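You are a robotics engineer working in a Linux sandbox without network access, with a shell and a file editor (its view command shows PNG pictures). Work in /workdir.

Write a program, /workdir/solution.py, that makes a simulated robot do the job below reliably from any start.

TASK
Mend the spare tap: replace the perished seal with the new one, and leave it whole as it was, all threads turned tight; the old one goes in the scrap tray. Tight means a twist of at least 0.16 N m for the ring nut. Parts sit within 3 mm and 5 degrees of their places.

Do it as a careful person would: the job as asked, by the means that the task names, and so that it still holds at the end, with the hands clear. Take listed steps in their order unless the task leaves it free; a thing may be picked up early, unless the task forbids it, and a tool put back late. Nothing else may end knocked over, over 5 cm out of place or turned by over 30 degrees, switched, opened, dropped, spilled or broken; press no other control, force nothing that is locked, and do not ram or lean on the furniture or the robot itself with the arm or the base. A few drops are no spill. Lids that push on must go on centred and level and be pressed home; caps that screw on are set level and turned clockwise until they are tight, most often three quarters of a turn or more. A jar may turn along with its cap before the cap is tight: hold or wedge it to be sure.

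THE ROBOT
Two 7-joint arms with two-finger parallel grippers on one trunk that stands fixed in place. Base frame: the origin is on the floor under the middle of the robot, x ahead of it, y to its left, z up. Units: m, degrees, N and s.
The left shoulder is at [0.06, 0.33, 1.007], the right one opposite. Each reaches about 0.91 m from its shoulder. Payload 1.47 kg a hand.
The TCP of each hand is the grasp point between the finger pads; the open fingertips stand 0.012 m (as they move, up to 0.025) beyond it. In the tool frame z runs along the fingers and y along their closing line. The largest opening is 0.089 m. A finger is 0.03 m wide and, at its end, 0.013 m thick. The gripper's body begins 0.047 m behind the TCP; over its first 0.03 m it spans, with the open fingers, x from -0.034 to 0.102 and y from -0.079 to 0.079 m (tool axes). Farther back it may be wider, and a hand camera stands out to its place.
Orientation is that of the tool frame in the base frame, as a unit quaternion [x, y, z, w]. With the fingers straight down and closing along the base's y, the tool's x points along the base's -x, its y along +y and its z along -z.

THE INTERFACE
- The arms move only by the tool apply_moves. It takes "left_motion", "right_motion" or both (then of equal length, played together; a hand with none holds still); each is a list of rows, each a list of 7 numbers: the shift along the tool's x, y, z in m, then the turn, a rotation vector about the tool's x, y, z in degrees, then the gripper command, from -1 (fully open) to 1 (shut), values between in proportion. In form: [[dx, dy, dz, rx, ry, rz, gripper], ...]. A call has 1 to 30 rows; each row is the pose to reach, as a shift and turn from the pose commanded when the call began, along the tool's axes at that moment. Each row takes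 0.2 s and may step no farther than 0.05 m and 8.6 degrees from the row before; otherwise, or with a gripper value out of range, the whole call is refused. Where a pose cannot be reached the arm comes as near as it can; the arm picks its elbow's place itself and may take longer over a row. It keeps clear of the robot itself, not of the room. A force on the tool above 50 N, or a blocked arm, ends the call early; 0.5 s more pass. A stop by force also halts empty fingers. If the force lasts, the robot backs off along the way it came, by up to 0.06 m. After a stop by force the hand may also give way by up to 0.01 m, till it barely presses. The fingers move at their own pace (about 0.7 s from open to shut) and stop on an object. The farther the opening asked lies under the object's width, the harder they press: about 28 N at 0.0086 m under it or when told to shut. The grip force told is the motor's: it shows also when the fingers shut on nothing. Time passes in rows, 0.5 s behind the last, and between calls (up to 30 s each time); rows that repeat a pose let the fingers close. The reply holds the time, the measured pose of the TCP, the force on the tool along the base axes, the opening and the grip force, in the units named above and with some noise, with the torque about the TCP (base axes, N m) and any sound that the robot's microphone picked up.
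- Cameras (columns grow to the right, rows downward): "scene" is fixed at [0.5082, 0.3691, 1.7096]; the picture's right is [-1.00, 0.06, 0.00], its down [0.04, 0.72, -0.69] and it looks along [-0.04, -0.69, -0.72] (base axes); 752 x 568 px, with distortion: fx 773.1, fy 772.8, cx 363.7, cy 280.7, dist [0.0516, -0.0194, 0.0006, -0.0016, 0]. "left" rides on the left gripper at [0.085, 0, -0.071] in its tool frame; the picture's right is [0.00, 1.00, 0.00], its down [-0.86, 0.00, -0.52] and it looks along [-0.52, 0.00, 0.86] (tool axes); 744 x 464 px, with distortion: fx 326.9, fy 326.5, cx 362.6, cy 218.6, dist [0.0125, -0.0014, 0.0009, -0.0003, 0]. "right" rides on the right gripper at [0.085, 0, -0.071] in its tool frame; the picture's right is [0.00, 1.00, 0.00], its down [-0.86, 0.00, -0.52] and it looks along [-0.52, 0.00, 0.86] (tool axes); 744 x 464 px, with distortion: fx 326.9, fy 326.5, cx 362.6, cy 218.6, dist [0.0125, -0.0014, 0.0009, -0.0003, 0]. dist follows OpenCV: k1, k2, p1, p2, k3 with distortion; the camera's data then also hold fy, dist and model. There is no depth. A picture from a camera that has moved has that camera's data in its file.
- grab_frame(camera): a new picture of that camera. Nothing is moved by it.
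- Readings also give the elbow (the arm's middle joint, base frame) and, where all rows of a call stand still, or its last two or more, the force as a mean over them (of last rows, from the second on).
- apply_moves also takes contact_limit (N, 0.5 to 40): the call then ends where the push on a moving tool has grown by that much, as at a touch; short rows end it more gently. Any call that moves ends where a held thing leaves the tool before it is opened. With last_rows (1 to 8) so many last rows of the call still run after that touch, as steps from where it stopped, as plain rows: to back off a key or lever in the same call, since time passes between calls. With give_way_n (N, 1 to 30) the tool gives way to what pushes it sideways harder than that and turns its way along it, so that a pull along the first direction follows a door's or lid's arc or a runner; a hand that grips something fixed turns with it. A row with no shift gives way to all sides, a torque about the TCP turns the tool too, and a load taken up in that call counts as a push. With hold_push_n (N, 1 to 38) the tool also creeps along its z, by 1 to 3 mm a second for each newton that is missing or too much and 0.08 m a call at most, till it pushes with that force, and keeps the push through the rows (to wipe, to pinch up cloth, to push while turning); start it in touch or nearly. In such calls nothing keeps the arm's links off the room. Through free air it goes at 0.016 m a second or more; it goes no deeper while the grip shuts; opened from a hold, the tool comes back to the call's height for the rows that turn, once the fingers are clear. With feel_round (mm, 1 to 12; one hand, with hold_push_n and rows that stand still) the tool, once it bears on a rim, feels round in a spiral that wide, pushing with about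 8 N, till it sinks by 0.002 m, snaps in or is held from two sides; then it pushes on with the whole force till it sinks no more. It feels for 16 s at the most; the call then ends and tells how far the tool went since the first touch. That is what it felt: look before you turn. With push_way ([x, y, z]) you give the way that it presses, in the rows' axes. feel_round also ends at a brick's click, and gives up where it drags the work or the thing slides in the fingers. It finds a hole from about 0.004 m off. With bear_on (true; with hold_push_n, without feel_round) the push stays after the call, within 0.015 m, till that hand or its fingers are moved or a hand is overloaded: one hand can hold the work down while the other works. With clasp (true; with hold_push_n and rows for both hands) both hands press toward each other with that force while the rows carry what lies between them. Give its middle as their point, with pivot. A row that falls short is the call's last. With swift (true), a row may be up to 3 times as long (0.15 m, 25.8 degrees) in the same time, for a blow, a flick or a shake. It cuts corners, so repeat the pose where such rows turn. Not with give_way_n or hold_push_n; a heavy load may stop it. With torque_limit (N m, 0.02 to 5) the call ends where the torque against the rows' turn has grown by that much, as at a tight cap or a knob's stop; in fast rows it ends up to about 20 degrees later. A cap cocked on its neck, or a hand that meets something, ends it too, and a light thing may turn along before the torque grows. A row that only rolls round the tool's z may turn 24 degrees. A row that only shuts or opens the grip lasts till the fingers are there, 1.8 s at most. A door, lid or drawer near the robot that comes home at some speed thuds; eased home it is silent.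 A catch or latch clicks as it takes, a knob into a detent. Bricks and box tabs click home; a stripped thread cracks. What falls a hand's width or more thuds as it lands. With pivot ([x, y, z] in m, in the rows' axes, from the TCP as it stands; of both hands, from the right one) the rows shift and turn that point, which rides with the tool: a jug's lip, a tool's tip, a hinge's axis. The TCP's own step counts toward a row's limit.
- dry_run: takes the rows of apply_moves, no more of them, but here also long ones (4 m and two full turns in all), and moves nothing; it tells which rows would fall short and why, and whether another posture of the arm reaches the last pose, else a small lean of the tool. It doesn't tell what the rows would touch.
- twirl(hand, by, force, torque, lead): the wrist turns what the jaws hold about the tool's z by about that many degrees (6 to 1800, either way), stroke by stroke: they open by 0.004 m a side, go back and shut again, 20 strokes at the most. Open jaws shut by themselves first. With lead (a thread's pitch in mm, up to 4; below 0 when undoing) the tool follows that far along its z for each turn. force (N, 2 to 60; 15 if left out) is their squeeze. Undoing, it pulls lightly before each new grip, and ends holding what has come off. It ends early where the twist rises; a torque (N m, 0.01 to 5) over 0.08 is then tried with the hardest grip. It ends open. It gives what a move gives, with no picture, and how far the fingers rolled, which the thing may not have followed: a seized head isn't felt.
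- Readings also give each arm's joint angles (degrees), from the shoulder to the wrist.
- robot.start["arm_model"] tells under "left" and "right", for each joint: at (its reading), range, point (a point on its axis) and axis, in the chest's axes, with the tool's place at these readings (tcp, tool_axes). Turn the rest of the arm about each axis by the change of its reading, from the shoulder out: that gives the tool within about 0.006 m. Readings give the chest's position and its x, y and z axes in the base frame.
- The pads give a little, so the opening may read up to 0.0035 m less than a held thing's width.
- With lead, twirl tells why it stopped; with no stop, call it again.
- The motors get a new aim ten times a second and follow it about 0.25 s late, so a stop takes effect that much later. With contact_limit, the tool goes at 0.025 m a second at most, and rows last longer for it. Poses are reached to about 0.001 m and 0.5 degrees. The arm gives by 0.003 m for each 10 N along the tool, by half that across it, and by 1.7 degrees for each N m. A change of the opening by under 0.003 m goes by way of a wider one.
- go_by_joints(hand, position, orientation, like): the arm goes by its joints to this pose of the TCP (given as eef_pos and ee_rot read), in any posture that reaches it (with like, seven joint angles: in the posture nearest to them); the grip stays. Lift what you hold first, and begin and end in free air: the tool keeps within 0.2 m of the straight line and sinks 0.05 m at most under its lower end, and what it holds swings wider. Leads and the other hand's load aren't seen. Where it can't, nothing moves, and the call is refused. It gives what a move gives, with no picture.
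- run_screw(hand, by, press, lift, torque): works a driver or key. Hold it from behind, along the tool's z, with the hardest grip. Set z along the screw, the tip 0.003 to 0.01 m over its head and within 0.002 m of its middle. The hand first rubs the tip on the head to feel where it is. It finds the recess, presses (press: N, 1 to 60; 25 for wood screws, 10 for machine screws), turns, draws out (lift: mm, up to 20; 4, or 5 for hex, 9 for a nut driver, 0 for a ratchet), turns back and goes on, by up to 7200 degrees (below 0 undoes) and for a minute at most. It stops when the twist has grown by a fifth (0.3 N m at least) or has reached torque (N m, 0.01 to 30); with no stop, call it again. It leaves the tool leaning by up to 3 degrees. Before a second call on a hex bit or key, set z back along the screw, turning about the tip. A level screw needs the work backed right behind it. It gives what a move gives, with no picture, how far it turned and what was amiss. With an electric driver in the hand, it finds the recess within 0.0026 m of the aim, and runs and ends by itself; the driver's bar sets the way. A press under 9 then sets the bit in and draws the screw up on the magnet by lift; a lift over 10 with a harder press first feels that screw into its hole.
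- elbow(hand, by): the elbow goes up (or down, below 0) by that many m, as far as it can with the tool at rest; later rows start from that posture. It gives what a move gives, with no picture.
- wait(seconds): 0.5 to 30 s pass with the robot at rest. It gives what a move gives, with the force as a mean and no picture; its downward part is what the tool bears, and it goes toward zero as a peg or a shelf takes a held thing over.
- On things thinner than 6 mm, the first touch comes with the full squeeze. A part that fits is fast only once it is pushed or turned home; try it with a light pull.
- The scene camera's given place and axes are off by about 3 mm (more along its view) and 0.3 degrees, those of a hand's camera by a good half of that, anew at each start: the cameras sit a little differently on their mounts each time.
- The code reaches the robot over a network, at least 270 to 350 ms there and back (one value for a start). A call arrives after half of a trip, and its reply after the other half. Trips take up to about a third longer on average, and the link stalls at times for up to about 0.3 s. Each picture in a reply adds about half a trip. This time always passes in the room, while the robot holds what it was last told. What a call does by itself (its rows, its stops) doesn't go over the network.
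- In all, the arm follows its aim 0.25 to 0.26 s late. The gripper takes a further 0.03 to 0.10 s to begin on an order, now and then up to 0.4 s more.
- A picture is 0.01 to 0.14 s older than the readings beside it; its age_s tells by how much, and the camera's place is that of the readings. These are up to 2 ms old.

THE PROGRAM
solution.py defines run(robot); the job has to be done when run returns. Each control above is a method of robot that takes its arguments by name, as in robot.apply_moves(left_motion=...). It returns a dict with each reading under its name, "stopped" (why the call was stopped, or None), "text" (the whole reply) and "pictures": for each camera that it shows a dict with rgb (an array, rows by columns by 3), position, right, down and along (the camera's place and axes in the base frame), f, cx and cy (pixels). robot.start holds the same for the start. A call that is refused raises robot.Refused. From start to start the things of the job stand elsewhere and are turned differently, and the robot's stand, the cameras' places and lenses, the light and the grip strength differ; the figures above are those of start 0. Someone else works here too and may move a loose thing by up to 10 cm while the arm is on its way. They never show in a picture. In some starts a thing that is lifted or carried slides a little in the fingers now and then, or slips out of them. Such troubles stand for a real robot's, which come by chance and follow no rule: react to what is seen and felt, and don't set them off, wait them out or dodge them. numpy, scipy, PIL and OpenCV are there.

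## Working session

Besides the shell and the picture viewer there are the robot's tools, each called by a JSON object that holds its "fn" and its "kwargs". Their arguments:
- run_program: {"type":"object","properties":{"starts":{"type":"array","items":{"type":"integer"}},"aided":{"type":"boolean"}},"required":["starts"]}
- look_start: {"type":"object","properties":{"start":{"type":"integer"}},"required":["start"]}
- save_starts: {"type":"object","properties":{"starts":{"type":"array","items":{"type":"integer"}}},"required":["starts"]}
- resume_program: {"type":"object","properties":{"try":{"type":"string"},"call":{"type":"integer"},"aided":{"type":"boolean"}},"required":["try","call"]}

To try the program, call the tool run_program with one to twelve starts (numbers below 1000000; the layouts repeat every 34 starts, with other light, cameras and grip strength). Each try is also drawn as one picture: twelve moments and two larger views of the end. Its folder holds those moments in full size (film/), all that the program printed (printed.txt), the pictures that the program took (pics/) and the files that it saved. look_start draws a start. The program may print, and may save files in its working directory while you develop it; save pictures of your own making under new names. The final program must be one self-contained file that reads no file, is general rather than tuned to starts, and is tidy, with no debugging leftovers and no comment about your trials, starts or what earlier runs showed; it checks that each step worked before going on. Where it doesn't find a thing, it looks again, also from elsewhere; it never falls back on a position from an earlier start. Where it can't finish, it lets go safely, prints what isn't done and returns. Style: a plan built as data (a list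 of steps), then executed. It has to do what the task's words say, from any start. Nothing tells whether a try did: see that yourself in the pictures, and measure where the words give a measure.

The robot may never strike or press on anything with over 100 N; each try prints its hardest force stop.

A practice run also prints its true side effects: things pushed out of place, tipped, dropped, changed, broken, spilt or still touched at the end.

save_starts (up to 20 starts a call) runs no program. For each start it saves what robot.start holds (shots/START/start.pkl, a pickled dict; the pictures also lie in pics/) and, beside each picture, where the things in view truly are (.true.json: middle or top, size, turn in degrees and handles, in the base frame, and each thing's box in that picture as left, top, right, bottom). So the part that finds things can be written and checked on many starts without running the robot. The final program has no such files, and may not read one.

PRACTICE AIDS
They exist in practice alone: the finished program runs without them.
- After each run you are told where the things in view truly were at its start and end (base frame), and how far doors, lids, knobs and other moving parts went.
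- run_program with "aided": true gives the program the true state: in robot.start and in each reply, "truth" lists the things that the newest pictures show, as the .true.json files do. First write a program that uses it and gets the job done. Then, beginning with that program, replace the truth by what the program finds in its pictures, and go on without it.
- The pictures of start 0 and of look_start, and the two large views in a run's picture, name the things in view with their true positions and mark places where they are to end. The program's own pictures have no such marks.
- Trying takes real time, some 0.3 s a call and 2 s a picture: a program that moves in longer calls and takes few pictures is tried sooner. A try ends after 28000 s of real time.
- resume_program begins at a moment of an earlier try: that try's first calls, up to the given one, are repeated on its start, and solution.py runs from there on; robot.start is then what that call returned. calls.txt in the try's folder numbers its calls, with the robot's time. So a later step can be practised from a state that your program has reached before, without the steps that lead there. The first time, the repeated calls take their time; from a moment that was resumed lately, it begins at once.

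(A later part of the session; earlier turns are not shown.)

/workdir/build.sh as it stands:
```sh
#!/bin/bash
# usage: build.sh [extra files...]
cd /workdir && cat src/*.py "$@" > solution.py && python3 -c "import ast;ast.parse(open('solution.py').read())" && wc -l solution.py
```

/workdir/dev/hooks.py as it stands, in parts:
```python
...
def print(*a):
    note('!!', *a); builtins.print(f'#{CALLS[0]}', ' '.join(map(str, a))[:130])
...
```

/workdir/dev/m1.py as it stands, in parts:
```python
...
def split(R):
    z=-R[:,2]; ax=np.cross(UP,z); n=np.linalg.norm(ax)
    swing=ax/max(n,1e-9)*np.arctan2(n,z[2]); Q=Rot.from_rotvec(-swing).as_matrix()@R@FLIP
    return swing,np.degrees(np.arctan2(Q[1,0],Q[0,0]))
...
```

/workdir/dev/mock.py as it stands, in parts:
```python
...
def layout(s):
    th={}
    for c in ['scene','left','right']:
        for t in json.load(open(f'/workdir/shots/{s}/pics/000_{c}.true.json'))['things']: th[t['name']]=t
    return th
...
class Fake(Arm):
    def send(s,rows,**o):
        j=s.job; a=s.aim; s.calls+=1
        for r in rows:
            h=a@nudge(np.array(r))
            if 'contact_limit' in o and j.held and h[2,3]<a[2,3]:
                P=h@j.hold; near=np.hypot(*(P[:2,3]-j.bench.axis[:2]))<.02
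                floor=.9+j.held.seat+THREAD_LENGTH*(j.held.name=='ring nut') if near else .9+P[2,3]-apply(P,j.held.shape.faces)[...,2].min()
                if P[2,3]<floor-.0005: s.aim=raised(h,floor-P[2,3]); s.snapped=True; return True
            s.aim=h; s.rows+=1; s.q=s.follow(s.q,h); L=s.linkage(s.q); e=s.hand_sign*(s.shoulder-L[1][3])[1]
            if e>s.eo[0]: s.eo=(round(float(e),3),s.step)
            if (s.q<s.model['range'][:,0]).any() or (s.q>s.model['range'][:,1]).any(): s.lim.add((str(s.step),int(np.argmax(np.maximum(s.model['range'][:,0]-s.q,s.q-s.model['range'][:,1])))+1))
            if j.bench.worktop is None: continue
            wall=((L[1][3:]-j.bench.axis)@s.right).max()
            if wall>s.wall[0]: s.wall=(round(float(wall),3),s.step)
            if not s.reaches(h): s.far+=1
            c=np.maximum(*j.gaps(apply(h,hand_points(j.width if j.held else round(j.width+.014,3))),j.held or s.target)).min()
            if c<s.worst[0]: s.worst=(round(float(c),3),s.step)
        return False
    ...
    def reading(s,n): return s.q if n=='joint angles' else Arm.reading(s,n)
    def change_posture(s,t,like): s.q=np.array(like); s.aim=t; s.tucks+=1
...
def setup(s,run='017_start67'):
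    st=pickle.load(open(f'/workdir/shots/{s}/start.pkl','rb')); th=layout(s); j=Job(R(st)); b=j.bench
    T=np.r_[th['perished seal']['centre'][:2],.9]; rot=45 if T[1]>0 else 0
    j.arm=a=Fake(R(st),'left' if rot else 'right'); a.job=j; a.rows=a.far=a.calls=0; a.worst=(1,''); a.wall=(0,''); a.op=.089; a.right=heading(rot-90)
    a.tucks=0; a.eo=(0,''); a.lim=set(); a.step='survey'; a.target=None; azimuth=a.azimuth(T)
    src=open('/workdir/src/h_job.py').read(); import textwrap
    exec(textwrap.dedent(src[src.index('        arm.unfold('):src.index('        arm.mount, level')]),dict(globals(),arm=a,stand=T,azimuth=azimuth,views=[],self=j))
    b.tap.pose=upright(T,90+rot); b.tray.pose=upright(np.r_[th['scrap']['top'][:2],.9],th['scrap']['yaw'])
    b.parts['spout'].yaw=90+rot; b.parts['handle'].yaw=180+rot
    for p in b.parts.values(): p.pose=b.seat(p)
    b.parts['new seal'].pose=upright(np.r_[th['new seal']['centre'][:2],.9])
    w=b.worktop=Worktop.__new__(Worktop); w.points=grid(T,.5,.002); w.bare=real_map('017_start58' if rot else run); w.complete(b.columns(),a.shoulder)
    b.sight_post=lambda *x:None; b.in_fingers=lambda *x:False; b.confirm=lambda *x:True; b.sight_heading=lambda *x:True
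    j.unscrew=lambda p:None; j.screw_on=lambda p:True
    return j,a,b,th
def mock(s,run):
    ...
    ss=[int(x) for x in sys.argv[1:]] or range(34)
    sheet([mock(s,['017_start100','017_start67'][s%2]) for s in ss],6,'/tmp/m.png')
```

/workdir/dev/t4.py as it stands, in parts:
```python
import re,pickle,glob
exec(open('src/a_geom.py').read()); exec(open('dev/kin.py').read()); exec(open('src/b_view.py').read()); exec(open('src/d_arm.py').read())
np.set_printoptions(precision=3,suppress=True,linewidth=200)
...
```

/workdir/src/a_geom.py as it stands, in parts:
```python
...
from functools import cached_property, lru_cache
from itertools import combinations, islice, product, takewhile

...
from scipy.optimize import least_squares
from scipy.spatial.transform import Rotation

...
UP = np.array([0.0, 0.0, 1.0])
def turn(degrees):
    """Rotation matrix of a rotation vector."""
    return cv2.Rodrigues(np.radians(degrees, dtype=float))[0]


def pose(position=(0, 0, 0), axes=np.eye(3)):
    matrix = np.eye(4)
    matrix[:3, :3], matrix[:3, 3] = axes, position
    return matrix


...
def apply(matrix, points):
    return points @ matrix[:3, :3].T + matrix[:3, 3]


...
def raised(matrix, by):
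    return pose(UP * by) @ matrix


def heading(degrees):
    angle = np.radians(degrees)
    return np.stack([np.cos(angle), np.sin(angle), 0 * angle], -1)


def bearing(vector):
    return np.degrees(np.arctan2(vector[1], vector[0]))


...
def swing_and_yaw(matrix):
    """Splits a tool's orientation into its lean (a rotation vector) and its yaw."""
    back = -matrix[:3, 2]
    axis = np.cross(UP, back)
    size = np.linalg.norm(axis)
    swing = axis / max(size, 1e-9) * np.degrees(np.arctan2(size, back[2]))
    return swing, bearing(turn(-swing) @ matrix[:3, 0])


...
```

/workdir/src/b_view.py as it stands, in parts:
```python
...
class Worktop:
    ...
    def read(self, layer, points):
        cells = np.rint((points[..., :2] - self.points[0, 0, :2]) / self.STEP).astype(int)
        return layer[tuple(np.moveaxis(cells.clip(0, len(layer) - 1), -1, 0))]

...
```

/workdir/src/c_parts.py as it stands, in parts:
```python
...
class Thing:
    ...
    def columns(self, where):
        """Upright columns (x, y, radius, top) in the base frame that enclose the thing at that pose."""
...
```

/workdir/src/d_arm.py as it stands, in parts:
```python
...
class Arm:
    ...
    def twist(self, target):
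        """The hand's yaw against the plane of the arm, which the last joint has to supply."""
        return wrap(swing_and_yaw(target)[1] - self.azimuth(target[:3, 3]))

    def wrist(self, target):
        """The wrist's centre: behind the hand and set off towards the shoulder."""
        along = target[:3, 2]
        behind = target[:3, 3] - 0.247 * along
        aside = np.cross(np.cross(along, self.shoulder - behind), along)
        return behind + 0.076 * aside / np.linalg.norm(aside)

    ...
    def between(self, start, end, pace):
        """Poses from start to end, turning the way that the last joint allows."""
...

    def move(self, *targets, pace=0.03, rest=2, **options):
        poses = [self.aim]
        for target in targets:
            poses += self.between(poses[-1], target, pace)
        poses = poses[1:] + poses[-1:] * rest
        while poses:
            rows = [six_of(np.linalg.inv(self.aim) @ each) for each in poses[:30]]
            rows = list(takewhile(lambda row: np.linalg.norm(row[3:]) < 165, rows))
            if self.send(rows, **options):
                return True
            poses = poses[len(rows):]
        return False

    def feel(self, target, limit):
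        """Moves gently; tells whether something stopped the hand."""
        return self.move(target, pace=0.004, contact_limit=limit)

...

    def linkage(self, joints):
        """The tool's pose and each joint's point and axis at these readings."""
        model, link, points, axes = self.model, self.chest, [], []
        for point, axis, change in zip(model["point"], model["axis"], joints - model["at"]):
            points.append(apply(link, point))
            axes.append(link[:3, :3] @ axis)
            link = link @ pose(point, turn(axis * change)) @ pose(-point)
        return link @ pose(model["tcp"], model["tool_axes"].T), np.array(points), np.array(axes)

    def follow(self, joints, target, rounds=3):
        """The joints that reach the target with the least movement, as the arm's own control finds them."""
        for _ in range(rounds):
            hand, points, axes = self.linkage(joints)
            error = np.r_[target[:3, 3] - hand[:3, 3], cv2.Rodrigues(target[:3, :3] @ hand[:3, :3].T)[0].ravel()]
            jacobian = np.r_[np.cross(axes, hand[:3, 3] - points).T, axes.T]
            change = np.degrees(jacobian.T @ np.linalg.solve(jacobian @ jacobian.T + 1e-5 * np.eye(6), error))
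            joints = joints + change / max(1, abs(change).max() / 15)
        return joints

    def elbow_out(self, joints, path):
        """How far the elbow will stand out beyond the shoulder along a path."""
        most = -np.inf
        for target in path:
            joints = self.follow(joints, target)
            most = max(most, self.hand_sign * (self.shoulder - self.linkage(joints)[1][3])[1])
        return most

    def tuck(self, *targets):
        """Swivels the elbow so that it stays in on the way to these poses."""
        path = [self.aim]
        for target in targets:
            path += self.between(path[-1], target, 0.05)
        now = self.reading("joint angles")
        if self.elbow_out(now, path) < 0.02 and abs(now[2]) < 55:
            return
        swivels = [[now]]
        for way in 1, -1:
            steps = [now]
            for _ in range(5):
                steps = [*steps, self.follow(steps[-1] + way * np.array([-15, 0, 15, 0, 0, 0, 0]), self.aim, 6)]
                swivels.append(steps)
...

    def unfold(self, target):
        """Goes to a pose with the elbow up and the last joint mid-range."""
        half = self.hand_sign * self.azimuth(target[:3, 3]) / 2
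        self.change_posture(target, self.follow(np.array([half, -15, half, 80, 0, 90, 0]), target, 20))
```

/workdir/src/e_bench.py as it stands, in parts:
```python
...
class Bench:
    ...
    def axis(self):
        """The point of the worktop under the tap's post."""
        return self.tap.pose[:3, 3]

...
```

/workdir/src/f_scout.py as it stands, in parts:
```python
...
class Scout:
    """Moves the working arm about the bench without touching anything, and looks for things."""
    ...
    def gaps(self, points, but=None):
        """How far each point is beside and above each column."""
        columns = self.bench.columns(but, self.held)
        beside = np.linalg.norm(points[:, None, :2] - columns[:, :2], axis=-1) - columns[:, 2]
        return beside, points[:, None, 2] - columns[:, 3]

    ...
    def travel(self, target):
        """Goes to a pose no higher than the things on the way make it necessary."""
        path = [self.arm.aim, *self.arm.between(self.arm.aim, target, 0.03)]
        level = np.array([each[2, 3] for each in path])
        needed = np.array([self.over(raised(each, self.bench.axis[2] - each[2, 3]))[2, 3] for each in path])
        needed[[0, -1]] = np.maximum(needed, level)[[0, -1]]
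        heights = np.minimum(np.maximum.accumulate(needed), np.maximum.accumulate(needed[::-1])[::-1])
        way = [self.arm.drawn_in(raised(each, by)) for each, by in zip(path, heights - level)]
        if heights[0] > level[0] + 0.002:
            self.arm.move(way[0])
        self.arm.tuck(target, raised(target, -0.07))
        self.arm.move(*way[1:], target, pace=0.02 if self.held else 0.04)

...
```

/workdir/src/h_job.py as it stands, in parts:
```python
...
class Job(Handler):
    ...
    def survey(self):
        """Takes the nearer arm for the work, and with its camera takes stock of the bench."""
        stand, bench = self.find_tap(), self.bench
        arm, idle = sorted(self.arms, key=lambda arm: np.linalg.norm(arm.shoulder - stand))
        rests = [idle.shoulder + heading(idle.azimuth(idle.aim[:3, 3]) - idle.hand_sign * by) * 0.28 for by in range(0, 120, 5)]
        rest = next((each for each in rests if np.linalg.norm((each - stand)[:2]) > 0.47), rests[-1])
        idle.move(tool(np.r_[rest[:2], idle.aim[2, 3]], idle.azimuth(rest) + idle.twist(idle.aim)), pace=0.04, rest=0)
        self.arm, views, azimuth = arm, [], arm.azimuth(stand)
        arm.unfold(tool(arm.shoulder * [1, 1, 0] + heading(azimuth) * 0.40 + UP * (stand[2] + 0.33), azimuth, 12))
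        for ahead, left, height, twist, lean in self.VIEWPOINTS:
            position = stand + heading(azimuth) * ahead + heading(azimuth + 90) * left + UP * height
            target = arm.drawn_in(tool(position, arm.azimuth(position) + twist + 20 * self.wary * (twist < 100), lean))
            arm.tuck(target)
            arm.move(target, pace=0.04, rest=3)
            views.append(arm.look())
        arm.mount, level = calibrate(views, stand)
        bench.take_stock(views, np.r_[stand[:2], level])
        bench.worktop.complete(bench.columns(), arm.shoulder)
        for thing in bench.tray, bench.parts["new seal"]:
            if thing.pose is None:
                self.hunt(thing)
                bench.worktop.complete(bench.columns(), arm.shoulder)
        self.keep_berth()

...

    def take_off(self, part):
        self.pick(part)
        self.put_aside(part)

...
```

```bash
cd /workdir; python3 - <<'EOF'
def sub(f,a,b,n=1):
    s=open(f).read(); assert s.count(a)>=1,(f,a); open(f,'w').write(s.replace(a,b,n))
sub('src/d_arm.py','aside = np.cross(np.cross(along, self.shoulder - behind), along)','aside = self.shoulder - behind - along * (along @ (self.shoulder - behind))')
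sub('src/a_geom.py','axis = np.cross(UP, back)','axis = np.array([-back[1], back[0], 0])')
sub('src/a_geom.py','from scipy.spatial.transform','from scipy.spatial.distance import cdist\nfrom scipy.spatial.transform')
sub('src/f_scout.py','''        beside = np.linalg.norm(points[:, None, :2] - columns[:, :2], axis=-1) - columns[:, 2]
        return beside, points''','''        return cdist(points[:, :2], columns[:, :2]) - columns[:, 2], points''')
sub('src/g_handler.py','''            beside = np.linalg.norm(points[:, None, :2] - columns[:, :2], axis=-1) - columns[:, 2]
''','''            beside = cdist(points[:, :2], columns[:, :2]) - columns[:, 2]
''')
EOF
export OMP_NUM_THREADS=1 OPENBLAS_NUM_THREADS=1; sed -i "s#6,'/tmp/m.png')#6,f'/tmp/m{ss[0]}.png')#" dev/mock.py
(python3 dev/mock.py $(seq 0 16) > /tmp/mock0.txt 2>&1 &) ; timeout 570 python3 dev/mock.py $(seq 17 33) > /tmp/mock1.txt 2>&1; cat /tmp/mock0.txt /tmp/mock1.txt | sed "s/'//g; s/put_on/on/g; s/take_off/off/g"
```

```text
0 rows 1277 far 0 tucks 9 elbow 0.019 wall (0.255, (on, [slip ring]))  worst (0.001, (on, [handle])) t 44.3 []
1 rows 1250 far 0 tucks 5 elbow 0.013 wall (0.283, (scrap, [old seal]))  worst (0.001, (on, [slip ring])) t 35.3 []
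2 rows 1414 far 0 tucks 34 elbow 0.024 wall (0.315, (off, [ring nut]))  worst (0.001, (on, [handle])) t 58.8 []
3 rows 1352 far 0 tucks 33 elbow 0.017 wall (0.271, (off, [shroud])) {("(on, [handle])", 7), ("(straighten, [handle])", 7), ("(on, [spout])", 7), ("(on, [ring nut])", 2)} worst (0.001, (on, [handle])) t 56.2 []
4 rows 1270 far 0 tucks 16 elbow 0.03 wall (0.3, (scrap, [old seal]))  worst (0.001, (on, [handle])) t 35.4 []
5 rows 1332 far 0 tucks 4 elbow 0.019 wall (0.33, (on, [slip ring]))  worst (0.001, (on, [handle])) t 41.8 []
6 rows 1301 far 0 tucks 50 elbow 0.081 wall (0.257, (scrap, [old seal])) {("(straighten, [handle])", 7), ("(on, [handle])", 7)} worst (0.001, (on, [handle])) t 46.3 [(scra, old seal, 5)]
7 rows 1285 far 0 tucks 5 elbow 0.02 wall (0.299, (on, [ring nut]))  worst (0.001, (on, [handle])) t 33.7 []
8 rows 1293 far 0 tucks 5 elbow 0.019 wall (0.302, (scrap, [old seal]))  worst (0.001, (on, [handle])) t 40.5 []
9 rows 1338 far 0 tucks 12 elbow 0.015 wall (0.3, (on, [slip ring]))  worst (0.001, (on, [slip ring])) t 36.9 []
10 rows 1322 far 0 tucks 9 elbow 0.022 wall (0.33, (on, [slip ring])) {("(off, [spout])", 7)} worst (0.001, (on, [handle])) t 25.6 []
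11 rows 1275 far 0 tucks 4 elbow 0.013 wall (0.311, (off, [handle]))  worst (0.001, (on, [handle])) t 30.2 []
12 rows 1334 far 0 tucks 2 elbow 0.004 wall (0.299, (on, [handle]))  worst (0.001, (on, [handle])) t 35.3 []
17 rows 1297 far 0 tucks 8 elbow 0.019 wall (0.296, (off, [handle]))  worst (0.001, (on, [slip ring])) t 33.2 []
18 rows 1374 far 0 tucks 6 elbow 0.006 wall (0.324, (on, [spout]))  worst (0.001, (on, [handle])) t 30.7 []
19 rows 1312 far 0 tucks 10 elbow 0.016 wall (0.299, (on, [ring nut]))  worst (0.001, (on, [handle])) t 40.4 []
20 rows 1274 far 0 tucks 9 elbow 0.011 wall (0.316, (off, [shroud]))  worst (0.001, (on, [handle])) t 35.0 [(put_, new seal, 5)]
21 rows 1348 far 0 tucks 6 elbow 0.016 wall (0.286, (off, [handle]))  worst (0.001, (on, [handle])) t 48.0 []
22 rows 1279 far 0 tucks 15 elbow 0.018 wall (0.326, (off, [handle]))  worst (0.001, (on, [slip ring])) t 40.8 []
23 rows 1365 far 0 tucks 4 elbow 0.017 wall (0.236, (on, [slip ring]))  worst (0.001, (on, [handle])) t 42.8 []
24 rows 1284 far 0 tucks 22 elbow 0.024 wall (0.141, (on, [new seal]))  worst (0.001, (on, [handle])) t 40.2 [(scra, old seal, -16)]
25 rows 1304 far 0 tucks 17 elbow 0.012 wall (0.27, (on, [slip ring]))  worst (0.001, (on, [handle])) t 39.5 []
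26 rows 1283 far 0 tucks 13 elbow 0.03 wall (0.315, (on, [slip ring]))  worst (0.001, (on, [handle])) t 43.4 []
27 rows 1302 far 0 tucks 4 elbow 0.008 wall (0.278, (scrap, [old seal]))  worst (0.001, (on, [handle])) t 33.5 []
28 rows 1315 far 0 tucks 4 elbow 0.02 wall (0.241, (off, [shroud]))  worst (0.001, (on, [handle])) t 34.4 []
29 rows 1344 far 0 tucks 13 elbow 0.012 wall (0.316, (off, [shroud]))  worst (0.001, (on, [handle])) t 29.3 []
30 rows 1238 far 0 tucks 7 elbow 0.016 wall (0.3, (on, [slip ring]))  worst (0.001, (on, [handle])) t 29.9 []
```

```bash
cd /workdir; export OMP_NUM_THREADS=1 OPENBLAS_NUM_THREADS=1; sleep 60; tail -n +14 /tmp/mock0.txt | sed "s/'//g; s/put_on/on/g; s/take_off/off/g"; cat > /tmp/t1.py <<'EOF'
exec(open('/workdir/dev/mock.py').read().split("if __name__")[0])
s=int(sys.argv[1])
tr=Scout.travel
def travel(j,t):
    a=j.arm; k=a.tucks; tr(j,t)
    print(a.step[0][:6],a.step[1],(t[:2,3]-j.bench.axis[:2]).round(2),round(t[2,3],2),'tw',round(a.twist(t)),'lean',round(np.linalg.norm(swing_and_yaw(t)[0])),'q',a.q.round().astype(int),'tucks',a.tucks-k,'eo',round(a.elbow_out(a.q,[t]),3))
Scout.travel=travel
print(layout(s)['perished seal']['centre'])
mock(s,'017_start100')
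print(setup(s)[1].model['range'].T)
EOF
python3 /tmp/t1.py 6 | awk '!s[$0]++' | sed "s/'//g"
```

```text
13 rows 1361 far 0 tucks 4 elbow 0.017 wall (0.3, (on, [slip ring]))  worst (0.001, (on, [handle])) t 29.2 []
14 rows 1404 far 5 tucks 25 elbow 0.054 wall (0.231, (scrap, [old seal]))  worst (0.001, (on, [handle])) t 31.2 []
[0.54, -0.16, 0.964]
take_o [handle] [0. 0.] 1.12 tw 160 lean 0 q [   2    8   20   83   -3   90 -159] tucks 0 eo -0.021
take_o [handle] [ 0.09 -0.14] 1.01 tw 57 lean 0 q [  0  19   3  86  -1  75 -56] tucks 0 eo -0.004
take_o [shroud] [0. 0.] 1.1 tw -5 lean 0 q [14  7  6 87 -1 86  5] tucks 0 eo -0.026
take_o [shroud] [-0.08 -0.12] 1.0 tw -22 lean 0 q [  7 -13   0 125   0  69  22] tucks 0 eo 0.002
take_o [ring nut] [0. 0.] 1.1 tw -5 lean 0 q [14  7  6 87 -1 86  5] tucks 0 eo -0.026
take_o [ring nut] [-0.05  0.23] 1.03 tw 33 lean 0 q [ 28  24  19  77  -8  80 -28] tucks 0 eo -0.091
take_o [slip ring] [0. 0.] 1.1 tw 40 lean 0 q [ 11   7  10  87  -1  86 -40] tucks 0 eo -0.024
take_o [slip ring] [ 0.12 -0.  ] 1.0 tw -46 lean 0 q [16 31 -1 68  1 80 46] tucks 0 eo -0.055
take_o [spout] [0.   0.05] 1.1 tw -115 lean 0 q [ 30  11  -6  81   1  88 114] tucks 0 eo -0.05
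take_o [spout] [0.01 0.14] 1.02 tw -32 lean 7 q [29 16  4 90 -5 68 35] tucks 0 eo -0.067
scrap [old seal] [-0.01 -0.  ] 1.1 tw -5 lean 55 q [  4 -26  17 147   9   4  -1] tucks 2 eo -0.009
scrap [old seal] [-0.01 -0.  ] 1.1 tw -5 lean 55 q [  4 -26  17 147   9   4  -1] tucks 0 eo -0.009
scrap [old seal] [ 0.01 -0.25] 1.01 tw -111 lean 45 q [-123  -49  105   86    3   91  103] tucks 4 eo -0.163
scrap [old seal] [ 0.01 -0.25] 1.01 tw -111 lean 45 q [-121  -63   90   85   18   94   91] tucks 5 eo -0.197
put_on [new seal] [-0.09  0.05] 1.0 tw 106 lean 0 q [-67  25 107 115 -25  74 -86] tucks 5 eo 0.081
put_on [new seal] [-0.09  0.05] 1.0 tw 106 lean 0 q [-100    8  131  116   -6   69 -101] tucks 3 eo 0.013
put_on [new seal] [ 0.01 -0.05] 1.1 tw 2 lean 0 q [-114  -12  120   87   10   87   -9] tucks 0 eo -0.059
put_on [spout] [0.01 0.14] 1.0 tw -32 lean 7 q [-91 -39 102  90  38  76   9] tucks 5 eo -0.194
put_on [spout] [0.01 0.14] 1.0 tw -32 lean 7 q [-89 -50  91  89  50  83   3] tucks 5 eo -0.227
put_on [spout] [-0.05  0.05] 1.12 tw -118 lean 0 q [-91 -58  64  85  56 115  79] tucks 5 eo -0.234
put_on [slip ring] [ 0.12 -0.  ] 1.0 tw -46 lean 0 q [-125  -60   93   64   61  100   19] tucks 0 eo -0.18
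put_on [slip ring] [ 0.12 -0.  ] 1.0 tw -46 lean 0 q [-126  -72   74   63   80  112   16] tucks 5 eo -0.191
put_on [slip ring] [-0.04  0.04] 1.1 tw 20 lean 0 q [-110  -81   43   85   82  137  -67] tucks 5 eo -0.254
put_on [ring nut] [-0.05  0.23] 1.03 tw 33 lean 0 q [-101  -84   51   72   97  129  -68] tucks 0 eo -0.275
put_on [ring nut] [ 0.01 -0.05] 1.1 tw 2 lean 0 q [-123  -78   47   80   83  134  -46] tucks 0 eo -0.213
tighte [ring nut] [0. 0.] 1.1 tw -5 lean 0 q [-118  -79   46   80   84  135  -40] tucks 0 eo -0.231
straig [spout] [-0.09  0.06] 1.09 tw -30 lean 40 q [ -89 -116   30  131   94  115  -20] tucks 0 eo -0.284
put_on [shroud] [-0.08 -0.12] 1.0 tw -7 lean 0 q [-111  -95   48  116   73  129  -52] tucks 0 eo -0.261
put_on [shroud] [ 0.01 -0.05] 1.1 tw 2 lean 0 q [-121  -76   49   80   80  131  -45] tucks 0 eo -0.215
put_on [handle] [ 0.09 -0.14] 1.0 tw 57 lean 0 q [-132  -81   61   80   86  119  -95] tucks 0 eo -0.182
put_on [handle] [ 0.09 -0.14] 1.0 tw 57 lean 0 q [-136  -87   54   80   94  126  -95] tucks 5 eo -0.174
put_on [handle] [ 0.   -0.05] 1.1 tw 167 lean 0 q [-124  -81   43   83   84  138 -213] tucks 0 eo -0.216
straig [handle] [-0.03  0.02] 1.16 tw -83 lean 0 q [-120  -75   37   72   88  145   39] tucks 0 eo -0.218
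scrap [old seal] [-0.01 -0.26] 1.09 tw 10 lean 10 q [-137  -84   45  101   83  128  -60] tucks 0 eo -0.169
stand_ [] [-0.17 -0.06] 1.22 tw 0 lean 0 q [-114  -71   26   85   58  151  -70] tucks 0 eo -0.229
6 rows 1301 far 0 tucks 50 elbow 0.081 wall (0.257, (scrap, [old seal])) {("(put_on, [handle])", 7), ("(straighten, [handle])", 7)} worst (0.001, (put_on, [handle])) t 40.2 [(scra, old seal, 5)]
[[-175. -116. -175.   -3. -175.  -95. -175.]
 [ 175.  118.  175.  181.  175.  178.  175.]]
```

```bash
cd /workdir; pkill -f mock.py; python3 - <<'EOF'
def sub(f,a,b,n=1):
    s=open(f).read(); assert s.count(a)>=1,(f,a); open(f,'w').write(s.replace(a,b,n))
s=open('src/d_arm.py').read()
a=s.index('    def linkage'); b=s.index('    def unfold')
s=s[:a]+'''    def linkage(self, joints):
        """The tool's pose, its Jacobian and a point of each joint at these readings."""
        model, link, points, axes = self.model, self.chest, [], []
        for point, axis, change in zip(model["point"], model["axis"], joints - model["at"]):
            points.append(apply(link, point))
            axes.append(link[:3, :3] @ axis)
            swing = turn(axis * change)
            link = link @ pose(point - swing @ point, swing)
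        hand = link @ pose(model["tcp"], model["tool_axes"].T)
        return hand, np.c_[np.cross(axes, hand[:3, 3] - points), axes].T, np.array(points)

    def follow(self, joints, target, rounds=3):
        """The joints that reach the target with the least movement, as the arm's own control finds them."""
        for _ in range(rounds):
            hand, jacobian, _ = self.linkage(joints)
            error = np.r_[target[:3, 3] - hand[:3, 3], cv2.Rodrigues(target[:3, :3] @ hand[:3, :3].T)[0].ravel()]
            change = np.degrees(jacobian.T @ np.linalg.solve(jacobian @ jacobian.T + 1e-5 * np.eye(6), error))
            joints = joints + change / max(1, abs(change).max() / 15)
        return joints

    def strays(self, joints):
        """By how much a posture misses having the elbow up and no farther out than the shoulder, and the roll in range."""
        elbow, wrist = self.linkage(joints)[2][[3, 5]] - self.shoulder
        out, aside = -self.hand_sign * elbow[1], abs(elbow @ heading(bearing(wrist) + 90))
        return np.maximum([3 * (out - 0.025), aside - 0.09, (abs(joints[6]) - 172) / 200], 0).sum()

    def swivels(self, joints):
        """Runs of postures that swing the elbow ever farther round, either way, with the tool at rest."""
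        for sense in 1, -1:
            steps = [joints]
            for _ in range(7):
                jacobian = self.linkage(steps[-1])[1]
                way = np.array([(-1) ** k * np.linalg.det(np.delete(jacobian, k, 1)) for k in range(7)])
                steps = [*steps, self.follow(steps[-1] + sense * 15 * way / abs(way).max(), self.aim)]
                yield steps

    def tuck(self, path):
        """Swings the elbow to where it will stray least along a path; tells for how many of its poses that will do."""
        def forecast(joints):
            return np.array([self.strays(each) for each in accumulate(path, self.follow, initial=joints)])

        def cost(steps):
            ahead = np.average(forecast(steps[-1]), weights=0.9 ** np.arange(len(path) + 1))
            return ahead + 5e-4 * len(steps) + max(map(self.strays, steps))

        here, now = self.aim, self.reading("joint angles")
        if forecast(now).max() > 0.005:
            with suppress(self.robot.Refused):
                for joints in min([now], *self.swivels(now), key=cost)[1:]:
                    self.change_posture(here, joints)
        ahead = forecast(self.reading("joint angles"))
        return max(4, sum(np.maximum.accumulate(ahead[1:]) < ahead[0] + 0.02))

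    def glide(self, *targets, pace, rest=2):
        """Moves through free air, minding the elbow on the way and for a descent at the end."""
        path = self.path(targets, pace)
        while path:
            count = self.tuck([*path, raised(path[-1], -0.07)])
            self.play(path[:count], rest)
            path = path[count:]

'''+s[b:]
open('src/d_arm.py','w').write(s)
sub('src/d_arm.py','''    def move(self, *targets, pace=0.03, rest=2, **options):
        poses = [self.aim]
        for target in targets:
            poses += self.between(poses[-1], target, pace)
        poses = poses[1:] + poses[-1:] * rest
''','''    def path(self, targets, pace):
        return [each for start, end in zip([self.aim, *targets], targets) for each in self.between(start, end, pace)]

    def play(self, poses, rest, **options):
        poses = poses + poses[-1:] * rest
''')
sub('src/d_arm.py','''    def feel(self''','''    def move(self, *targets, pace=0.03, rest=2, **options):
        return self.play(self.path(targets, pace), rest, **options)

    def feel(self''')
sub('src/a_geom.py','import combinations','import accumulate, combinations')
sub('src/f_scout.py','''        self.arm.tuck(target, raised(target, -0.07))
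        self.arm.move(*way''','''        self.arm.glide(*way''')
sub('src/h_job.py','''            arm.tuck(target)
            arm.move(target''','''            arm.glide(target''')
sub('dev/mock.py','L[1][3])','L[2][3])'); sub('dev/mock.py','L[1][3:]','L[2][3:]')
sub('/tmp/t1.py',"'eo',round(a.elbow_out(a.q,[t]),3)","'st',round(a.strays(a.q),3)")
EOF
export OMP_NUM_THREADS=1 OPENBLAS_NUM_THREADS=1; (python3 /tmp/t1.py 3 > /tmp/o3.txt &); python3 /tmp/t1.py 6 | awk '!s[$0]++' | sed "s/'//g"; sleep 5; tail -3 /tmp/o3.txt
```

```text
[0.54, -0.16, 0.964]
take_o [handle] [0. 0.] 1.12 tw 160 lean 0 q [   2    8   20   83   -3   90 -159] tucks 0 st 0.0
take_o [handle] [ 0.09 -0.14] 1.01 tw 57 lean 0 q [  0  19   3  86  -1  75 -56] tucks 0 st 0.0
take_o [shroud] [0. 0.] 1.1 tw -5 lean 0 q [14  7  6 87 -1 86  5] tucks 0 st 0.0
take_o [shroud] [-0.08 -0.12] 1.0 tw -22 lean 0 q [  7 -13   0 125   0  69  22] tucks 0 st 0.0
take_o [ring nut] [0. 0.] 1.1 tw -5 lean 0 q [14  7  6 87 -1 86  5] tucks 0 st 0.0
take_o [ring nut] [-0.05  0.23] 1.03 tw 33 lean 0 q [ 28  24  19  77  -8  80 -28] tucks 0 st 0.0
take_o [slip ring] [0. 0.] 1.1 tw 40 lean 0 q [ 11   7  10  87  -1  86 -40] tucks 0 st 0.0
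take_o [slip ring] [ 0.12 -0.  ] 1.0 tw -46 lean 0 q [16 31 -1 68  1 80 46] tucks 0 st 0.0
take_o [spout] [0.   0.05] 1.1 tw -115 lean 0 q [ 30  11  -6  81   1  88 114] tucks 0 st 0.0
take_o [spout] [0.01 0.14] 1.02 tw -32 lean 7 q [29 16  4 90 -5 68 35] tucks 0 st 0.0
scrap [old seal] [-0.01 -0.  ] 1.1 tw -5 lean 55 q [ 18 -25  -1 146 -24   5  25] tucks 0 st 0.0
scrap [old seal] [ 0.01 -0.25] 1.01 tw -111 lean 45 q [ -1  25  11  83 -38 103 132] tucks 1 st 0.0
scrap [old seal] [ 0.01 -0.25] 1.01 tw -111 lean 45 q [ -1  25  11  83 -38 103 132] tucks 0 st 0.0
put_on [new seal] [-0.09  0.05] 1.0 tw 106 lean 0 q [  -8   -6   35  116    4   69 -109] tucks 0 st 0.0
put_on [new seal] [ 0.01 -0.05] 1.1 tw 2 lean 0 q [-14   7  30  87  -4  86   1] tucks 0 st 0.0
put_on [spout] [0.01 0.14] 1.0 tw -32 lean 7 q [  4  19  35  92 -16  68  42] tucks 0 st 0.0
put_on [spout] [-0.05  0.05] 1.12 tw -118 lean 0 q [  2   2  27  90  -1  88 118] tucks 0 st 0.0
put_on [slip ring] [ 0.12 -0.  ] 1.0 tw -46 lean 0 q [ -4  34  31  68 -17  82  55] tucks 0 st 0.0
put_on [slip ring] [-0.04  0.04] 1.1 tw 20 lean 0 q [-20   3  47  92  -2  85 -18] tucks 0 st 0.0
put_on [ring nut] [-0.05  0.23] 1.03 tw 33 lean 0 q [  6  31  51  77 -24  84 -19] tucks 0 st 0.0
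put_on [ring nut] [ 0.01 -0.05] 1.1 tw 2 lean 0 q [-22   8  40  87  -5  87   2] tucks 0 st 0.0
tighte [ring nut] [0. 0.] 1.1 tw -5 lean 0 q [-18   9  42  87  -6  86   9] tucks 0 st 0.0
straig [spout] [-0.09  0.06] 1.09 tw -30 lean 40 q [  9 -32  25 138 -14  38  43] tucks 2 st 0.0
put_on [shroud] [-0.08 -0.12] 1.0 tw -7 lean 0 q [ 10 -13  -2 125  -1  69   7] tucks 0 st 0.0
put_on [shroud] [ 0.01 -0.05] 1.1 tw 2 lean 0 q [13  7  0 87  0 87 -2] tucks 0 st 0.0
put_on [handle] [ 0.09 -0.14] 1.0 tw 57 lean 0 q [  3  19   0  86   0  74 -57] tucks 0 st 0.0
put_on [handle] [ 0.   -0.05] 1.1 tw 167 lean 0 q [   1    4   13   90   -1   86 -166] tucks 0 st 0.0
straig [handle] [-0.03  0.02] 1.16 tw -83 lean 0 q [15  5  9 80 -1 96 84] tucks 0 st 0.0
scrap [old seal] [-0.01 -0.26] 1.09 tw 10 lean 10 q [  2  -8 -12 108   0  70 -10] tucks 0 st 0.0
stand_ [] [-0.17 -0.06] 1.22 tw 0 lean 0 q [ 13 -21   4  95   2 106  -2] tucks 0 st 0.0
6 rows 1295 far 0 tucks 4 elbow 0.028 wall (0.257, (scrap, [old seal]))  worst (0.001, (put_on, [handle])) t 30.1 [(scra, old seal, 5)]
[[-175. -116. -175.   -3. -175.  -95. -175.]
 [ 175.  118.  175.  181.  175.  178.  175.]]
3 rows 1326 far 0 tucks 7 elbow 0.071 wall (0.291, ('scrap', ['old seal']))  worst (0.001, ('put_on', ['handle'])) t 34.2 []
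[[-175. -116. -175.   -3. -175.  -95. -175.]
 [ 175.  118.  175.  181.  175.  178.  175.]]
```

```bash
cd /workdir; awk '!s[$0]++' /tmp/o3.txt | sed "s/'//g" | head -30; ./build.sh dev/hooks.py
```

```text
[0.49, -0.11, 0.964]
take_o [handle] [0. 0.] 1.12 tw 153 lean 0 q [  11    2   16   90   -1   88 -152] tucks 0 st 0.0
take_o [handle] [ 0.14 -0.08] 1.01 tw -104 lean 0 q [ 20  21  -8  83   3  76 102] tucks 0 st 0.0
take_o [shroud] [0. 0.] 1.1 tw 3 lean 0 q [21  1  6 94  0 85 -3] tucks 0 st 0.0
take_o [shroud] [-0.04  0.22] 1.0 tw 71 lean 0 q [ 33  24  21  81  -9  77 -66] tucks 0 st 0.0
take_o [ring nut] [0. 0.] 1.1 tw 3 lean 0 q [21  1  6 94  0 85 -3] tucks 0 st 0.0
take_o [ring nut] [-0.09 -0.1 ] 1.0 tw 71 lean 0 q [ 22 -23  -3 133  -1  70 -70] tucks 0 st 0.007
take_o [slip ring] [0. 0.] 1.1 tw 33 lean 0 q [  7   1  21  94   0  85 -33] tucks 1 st 0.0
take_o [slip ring] [0. 0.] 1.1 tw 33 lean 0 q [  7   1  21  94   0  85 -33] tucks 0 st 0.0
take_o [slip ring] [ 0.12 -0.26] 1.0 tw 4 lean 0 q [-7 15  4 93 -1 73 -3] tucks 0 st 0.0
take_o [spout] [0.   0.06] 1.1 tw -123 lean 0 q [ 18   7  16  87  -2  87 124] tucks 0 st 0.0
take_o [spout] [0.01 0.12] 1.03 tw -37 lean 7 q [ 18  13  24  94 -10  70  44] tucks 0 st 0.0
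scrap [old seal] [-0.01 -0.  ] 1.1 tw 3 lean 55 q [ 11 -32  20 148  48  10 -40] tucks 2 st 0.0
scrap [old seal] [-0.01 -0.  ] 1.1 tw 3 lean 55 q [ 11 -32  20 148  48  10 -40] tucks 0 st 0.0
scrap [old seal] [ 0.02 -0.14] 1.01 tw -10 lean 45 q [-18 -29  34 155  21   7  -1] tucks 1 st 0.0
scrap [old seal] [ 0.02 -0.14] 1.01 tw -10 lean 45 q [-18 -29  34 155  21   7  -1] tucks 0 st 0.0
put_on [new seal] [0.13 0.01] 1.0 tw 23 lean 0 q [ -9  34  47  74 -24  82  -9] tucks 0 st 0.0
put_on [new seal] [-0.03  0.05] 1.1 tw -4 lean 0 q [-18   2  53  93  -2  85   5] tucks 0 st 0.0
put_on [spout] [0.01 0.12] 1.03 tw -37 lean 7 q [ -4  17  51  93 -19  72  50] tucks 0 st 0.0
put_on [spout] [-0.05  0.05] 1.12 tw -126 lean 0 q [ -8  -2  43  94   2  88 125] tucks 0 st 0.0
put_on [slip ring] [ 0.12 -0.26] 1.0 tw 4 lean 0 q [-6 15  3 93 -1 72 -3] tucks 2 st 0.0
put_on [slip ring] [ 0.12 -0.26] 1.0 tw 4 lean 0 q [-6 15  3 93 -1 72 -3] tucks 0 st 0.0
put_on [slip ring] [-0.04  0.04] 1.1 tw 11 lean 0 q [ 12  -2  21  97   1  85 -12] tucks 0 st 0.0
put_on [ring nut] [-0.09 -0.1 ] 1.02 tw -4 lean 0 q [  4 -24  13 131   6  72  -1] tucks 0 st 0.0
put_on [ring nut] [-0.03  0.05] 1.1 tw -4 lean 0 q [10  2 24 93 -1 85  4] tucks 0 st 0.0
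tighte [ring nut] [0. 0.] 1.1 tw 3 lean 0 q [ 7  1 21 94 -1 85 -3] tucks 0 st 0.0
straig [spout] [-0.   -0.03] 1.1 tw 67 lean 40 q [  1 -10   4 113  42  76 -96] tucks 0 st 0.0
put_on [shroud] [-0.04  0.22] 1.07 tw 26 lean 0 q [ 29  26  29  69 -12  88 -19] tucks 0 st 0.0
put_on [shroud] [-0.03  0.05] 1.1 tw -4 lean 0 q [15  2 19 93 -1 86  4] tucks 0 st 0.0
put_on [handle] [ 0.14 -0.08] 1.0 tw -104 lean 0 q [ 11  21   3  83  -1  75 104] tucks 0 st 0.0
1739 solution.py
```

{"fn": "run_program", "kwargs": {"starts": [101,134,108], "aided": true}}

```text
start 101: the program ran to its end; ended at 1006 s after 406 calls; force stops 0; side effects: none; picture: runs/018_start101/film.png
truly, at the start (base frame, m): new seal middle [0.561, -0.353, 0.904], turned 134.0 degrees; swivel spout middle [0.54, 0.004, 1.0], turned -90.0 degrees; slip ring middle [0.54, -0.059, 1.014], turned -90.0 degrees; tap shroud middle [0.54, -0.06, 1.036], turned -90.0 degrees; tap handle middle [0.506, -0.06, 1.07], turned -90.0 degrees; perished seal middle [0.54, -0.06, 0.964], turned -90.0 degrees; scrap top [0.581, -0.234, 0.904], turned -77.0 degrees
truly, at the end (base frame, m): new seal middle [0.54, -0.06, 0.964], turned -58.0 degrees; swivel spout middle [0.539, 0.003, 1.0], turned -89.0 degrees; slip ring middle [0.54, -0.06, 1.014], turned -147.0 degrees; tap shroud middle [0.54, -0.06, 1.036], turned -75.0 degrees; tap handle middle [0.506, -0.06, 1.07], turned -90.0 degrees; perished seal middle [0.583, -0.231, 0.908], turned -106.0 degrees; scrap top [0.582, -0.234, 0.904], turned -77.0 degrees; scrap tray middle [0.582, -0.234, 0.911], turned -77.0 degrees
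truly, parts that move: kettle switch turns from 0 (shut) to 14 (open) degrees: 0 at the start, 0 to 0 on the way, 0 at the end; kettle lid turns from 0 (shut) to 82 (open) degrees: -0 at the start, -0 to -0 on the way, -0 at the end; kitchen scale tare button slides from 0 (shut) to 2 (open) mm: -0 at the start, -0 to -0 on the way, -0 at the end; middle cupboard drawer slides from 0 (shut) to 473 (open) mm: 0 at the start, 0 to 0 on the way, 0 at the end; left pan cupboard door turns from 0 (shut) to 108 (open) degrees: 0 at the start, 0 to 0 on the way, 0 at the end; right pan cupboard door turns from 0 (shut) to 108 (open) degrees: 0 at the start, 0 to 0 on the way, 0 at the end
#153 Setback (fit the new seal): the fingers missed the new seal
#220 Setback (put the slip ring back): the slip ring catches on the post
#309 Setback (see that the spout points as before): the spout is hard to make out
#356 Setback (put the handle back): the handle has shifted in the fingers
#386 Setback (put the handle back): the handle catches on the post
#406 The tap is mended.

start 134: the program ran to its end; ended at 856 s after 346 calls; force stops 0; side effects: none; picture: runs/018_start134/film.png
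truly, at the start (base frame, m): new seal middle [0.543, -0.25, 0.904], turned -178.0 degrees; swivel spout middle [0.59, -0.046, 1.0], turned -90.0 degrees; slip ring middle [0.59, -0.109, 1.014], turned -90.0 degrees; tap shroud middle [0.59, -0.11, 1.036], turned -90.0 degrees; tap handle middle [0.556, -0.11, 1.07], turned -90.0 degrees; perished seal middle [0.59, -0.11, 0.964], turned -90.0 degrees; scrap top [0.517, -0.374, 0.904], turned -40.0 degrees
truly, at the end (base frame, m): new seal middle [0.59, -0.11, 0.964], turned -150.0 degrees; swivel spout middle [0.589, -0.046, 1.0], turned -89.0 degrees; slip ring middle [0.59, -0.11, 1.014], turned -58.0 degrees; tap shroud middle [0.59, -0.11, 1.036], turned 149.0 degrees; tap handle middle [0.556, -0.11, 1.07], turned -90.0 degrees; perished seal middle [0.516, -0.375, 0.908], turned 120.0 degrees; scrap top [0.517, -0.375, 0.904], turned -40.0 degrees; scrap tray middle [0.517, -0.375, 0.911], turned -40.0 degrees
truly, parts that move: kettle switch turns from 0 (shut) to 14 (open) degrees: 0 at the start, 0 to 0 on the way, 0 at the end; kettle lid turns from 0 (shut) to 82 (open) degrees: -0 at the start, -0 to -0 on the way, -0 at the end; kitchen scale tare button slides from 0 (shut) to 2 (open) mm: -0 at the start, -0 to -0 on the way, -0 at the end; left pan cupboard door turns from 0 (shut) to 108 (open) degrees: 0 at the start, 0 to 0 on the way, 0 at the end; right pan cupboard door turns from 0 (shut) to 108 (open) degrees: 0 at the start, 0 to 0 on the way, 0 at the end
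#176 Setback (put the spout back): the spout catches on the post
#200 Setback (put the slip ring back): the fingers missed the slip ring
#346 The tap is mended.

start 108: the program ran to its end; ended at 1165 s after 396 calls; force stops 0; side effects: mx worn on the floor; mx worn was dropped, not set down; picture: runs/018_start108/film.png
truly, at the start (base frame, m): new seal middle [0.452, -0.111, 0.904], turned 80.0 degrees; swivel spout middle [0.54, -0.096, 1.0], turned -90.0 degrees; slip ring middle [0.54, -0.159, 1.014], turned -90.0 degrees; tap shroud middle [0.54, -0.16, 1.036], turned -90.0 degrees; tap handle middle [0.506, -0.16, 1.07], turned -90.0 degrees; perished seal middle [0.54, -0.16, 0.964], turned -90.0 degrees; scrap top [0.553, -0.415, 0.904], turned 117.0 degrees; scrap tray middle [0.553, -0.415, 0.911], turned 117.0 degrees
truly, at the end (base frame, m): new seal middle [0.452, -0.111, 0.904], turned 80.0 degrees; swivel spout middle [0.561, -0.03, 0.928], turned 150.0 degrees; slip ring middle [0.466, 0.096, 0.904], turned -60.0 degrees; ring nut middle [0.541, -0.296, 0.907], turned -151.0 degrees; tap shroud middle [0.646, -0.174, 0.915], turned -150.0 degrees; tap handle middle [0.666, -0.253, 0.917], turned 150.0 degrees; perished seal middle [-0.709, -0.251, 0.004], turned -112.0 degrees; scrap top [0.411, -0.459, 0.904], turned -78.0 degrees; scrap tray middle [0.411, -0.459, 0.911], turned -78.0 degrees
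truly, parts that move: kettle switch turns from 0 (shut) to 14 (open) degrees: 0 at the start, 0 to 0 on the way, 0 at the end; kettle lid turns from 0 (shut) to 82 (open) degrees: -0 at the start, -0 to -0 on the way, -0 at the end; kitchen scale tare button slides from 0 (shut) to 2 (open) mm: -0 at the start, -0 to -0 on the way, -0 at the end; middle cupboard drawer slides from 0 (shut) to 473 (open) mm: 0 at the start, 0 to 0 on the way, 0 at the end; right pan cupboard door turns from 0 (shut) to 108 (open) degrees: 0 at the start, 0 to 0 on the way, 0 at the end
#154 Setback (put the old seal in the scrap tray): the old seal is not in the tray
#163 Setback (put the old seal in the scrap tray): something is in the way of the old seal
#186 Setback (put the old seal in the scrap tray): the old seal is hard to make out
#265 Setback (put the old seal in the scrap tray): the old seal is hard to make out
#290 Setback (put the old seal in the scrap tray): stopped in row 8 (right hand): the arm was blocked (hand on something outside); the 
#338 Setback (put the old seal in the scrap tray): the scrap tray is hard to make out
#392 Setback (put the old seal in the scrap tray): the old seal is nowhere to be seen
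#396 Not done: put the old seal in the scrap tray; fit the new seal; put the spout back; put the slip ring back; put the ring nut back;
```

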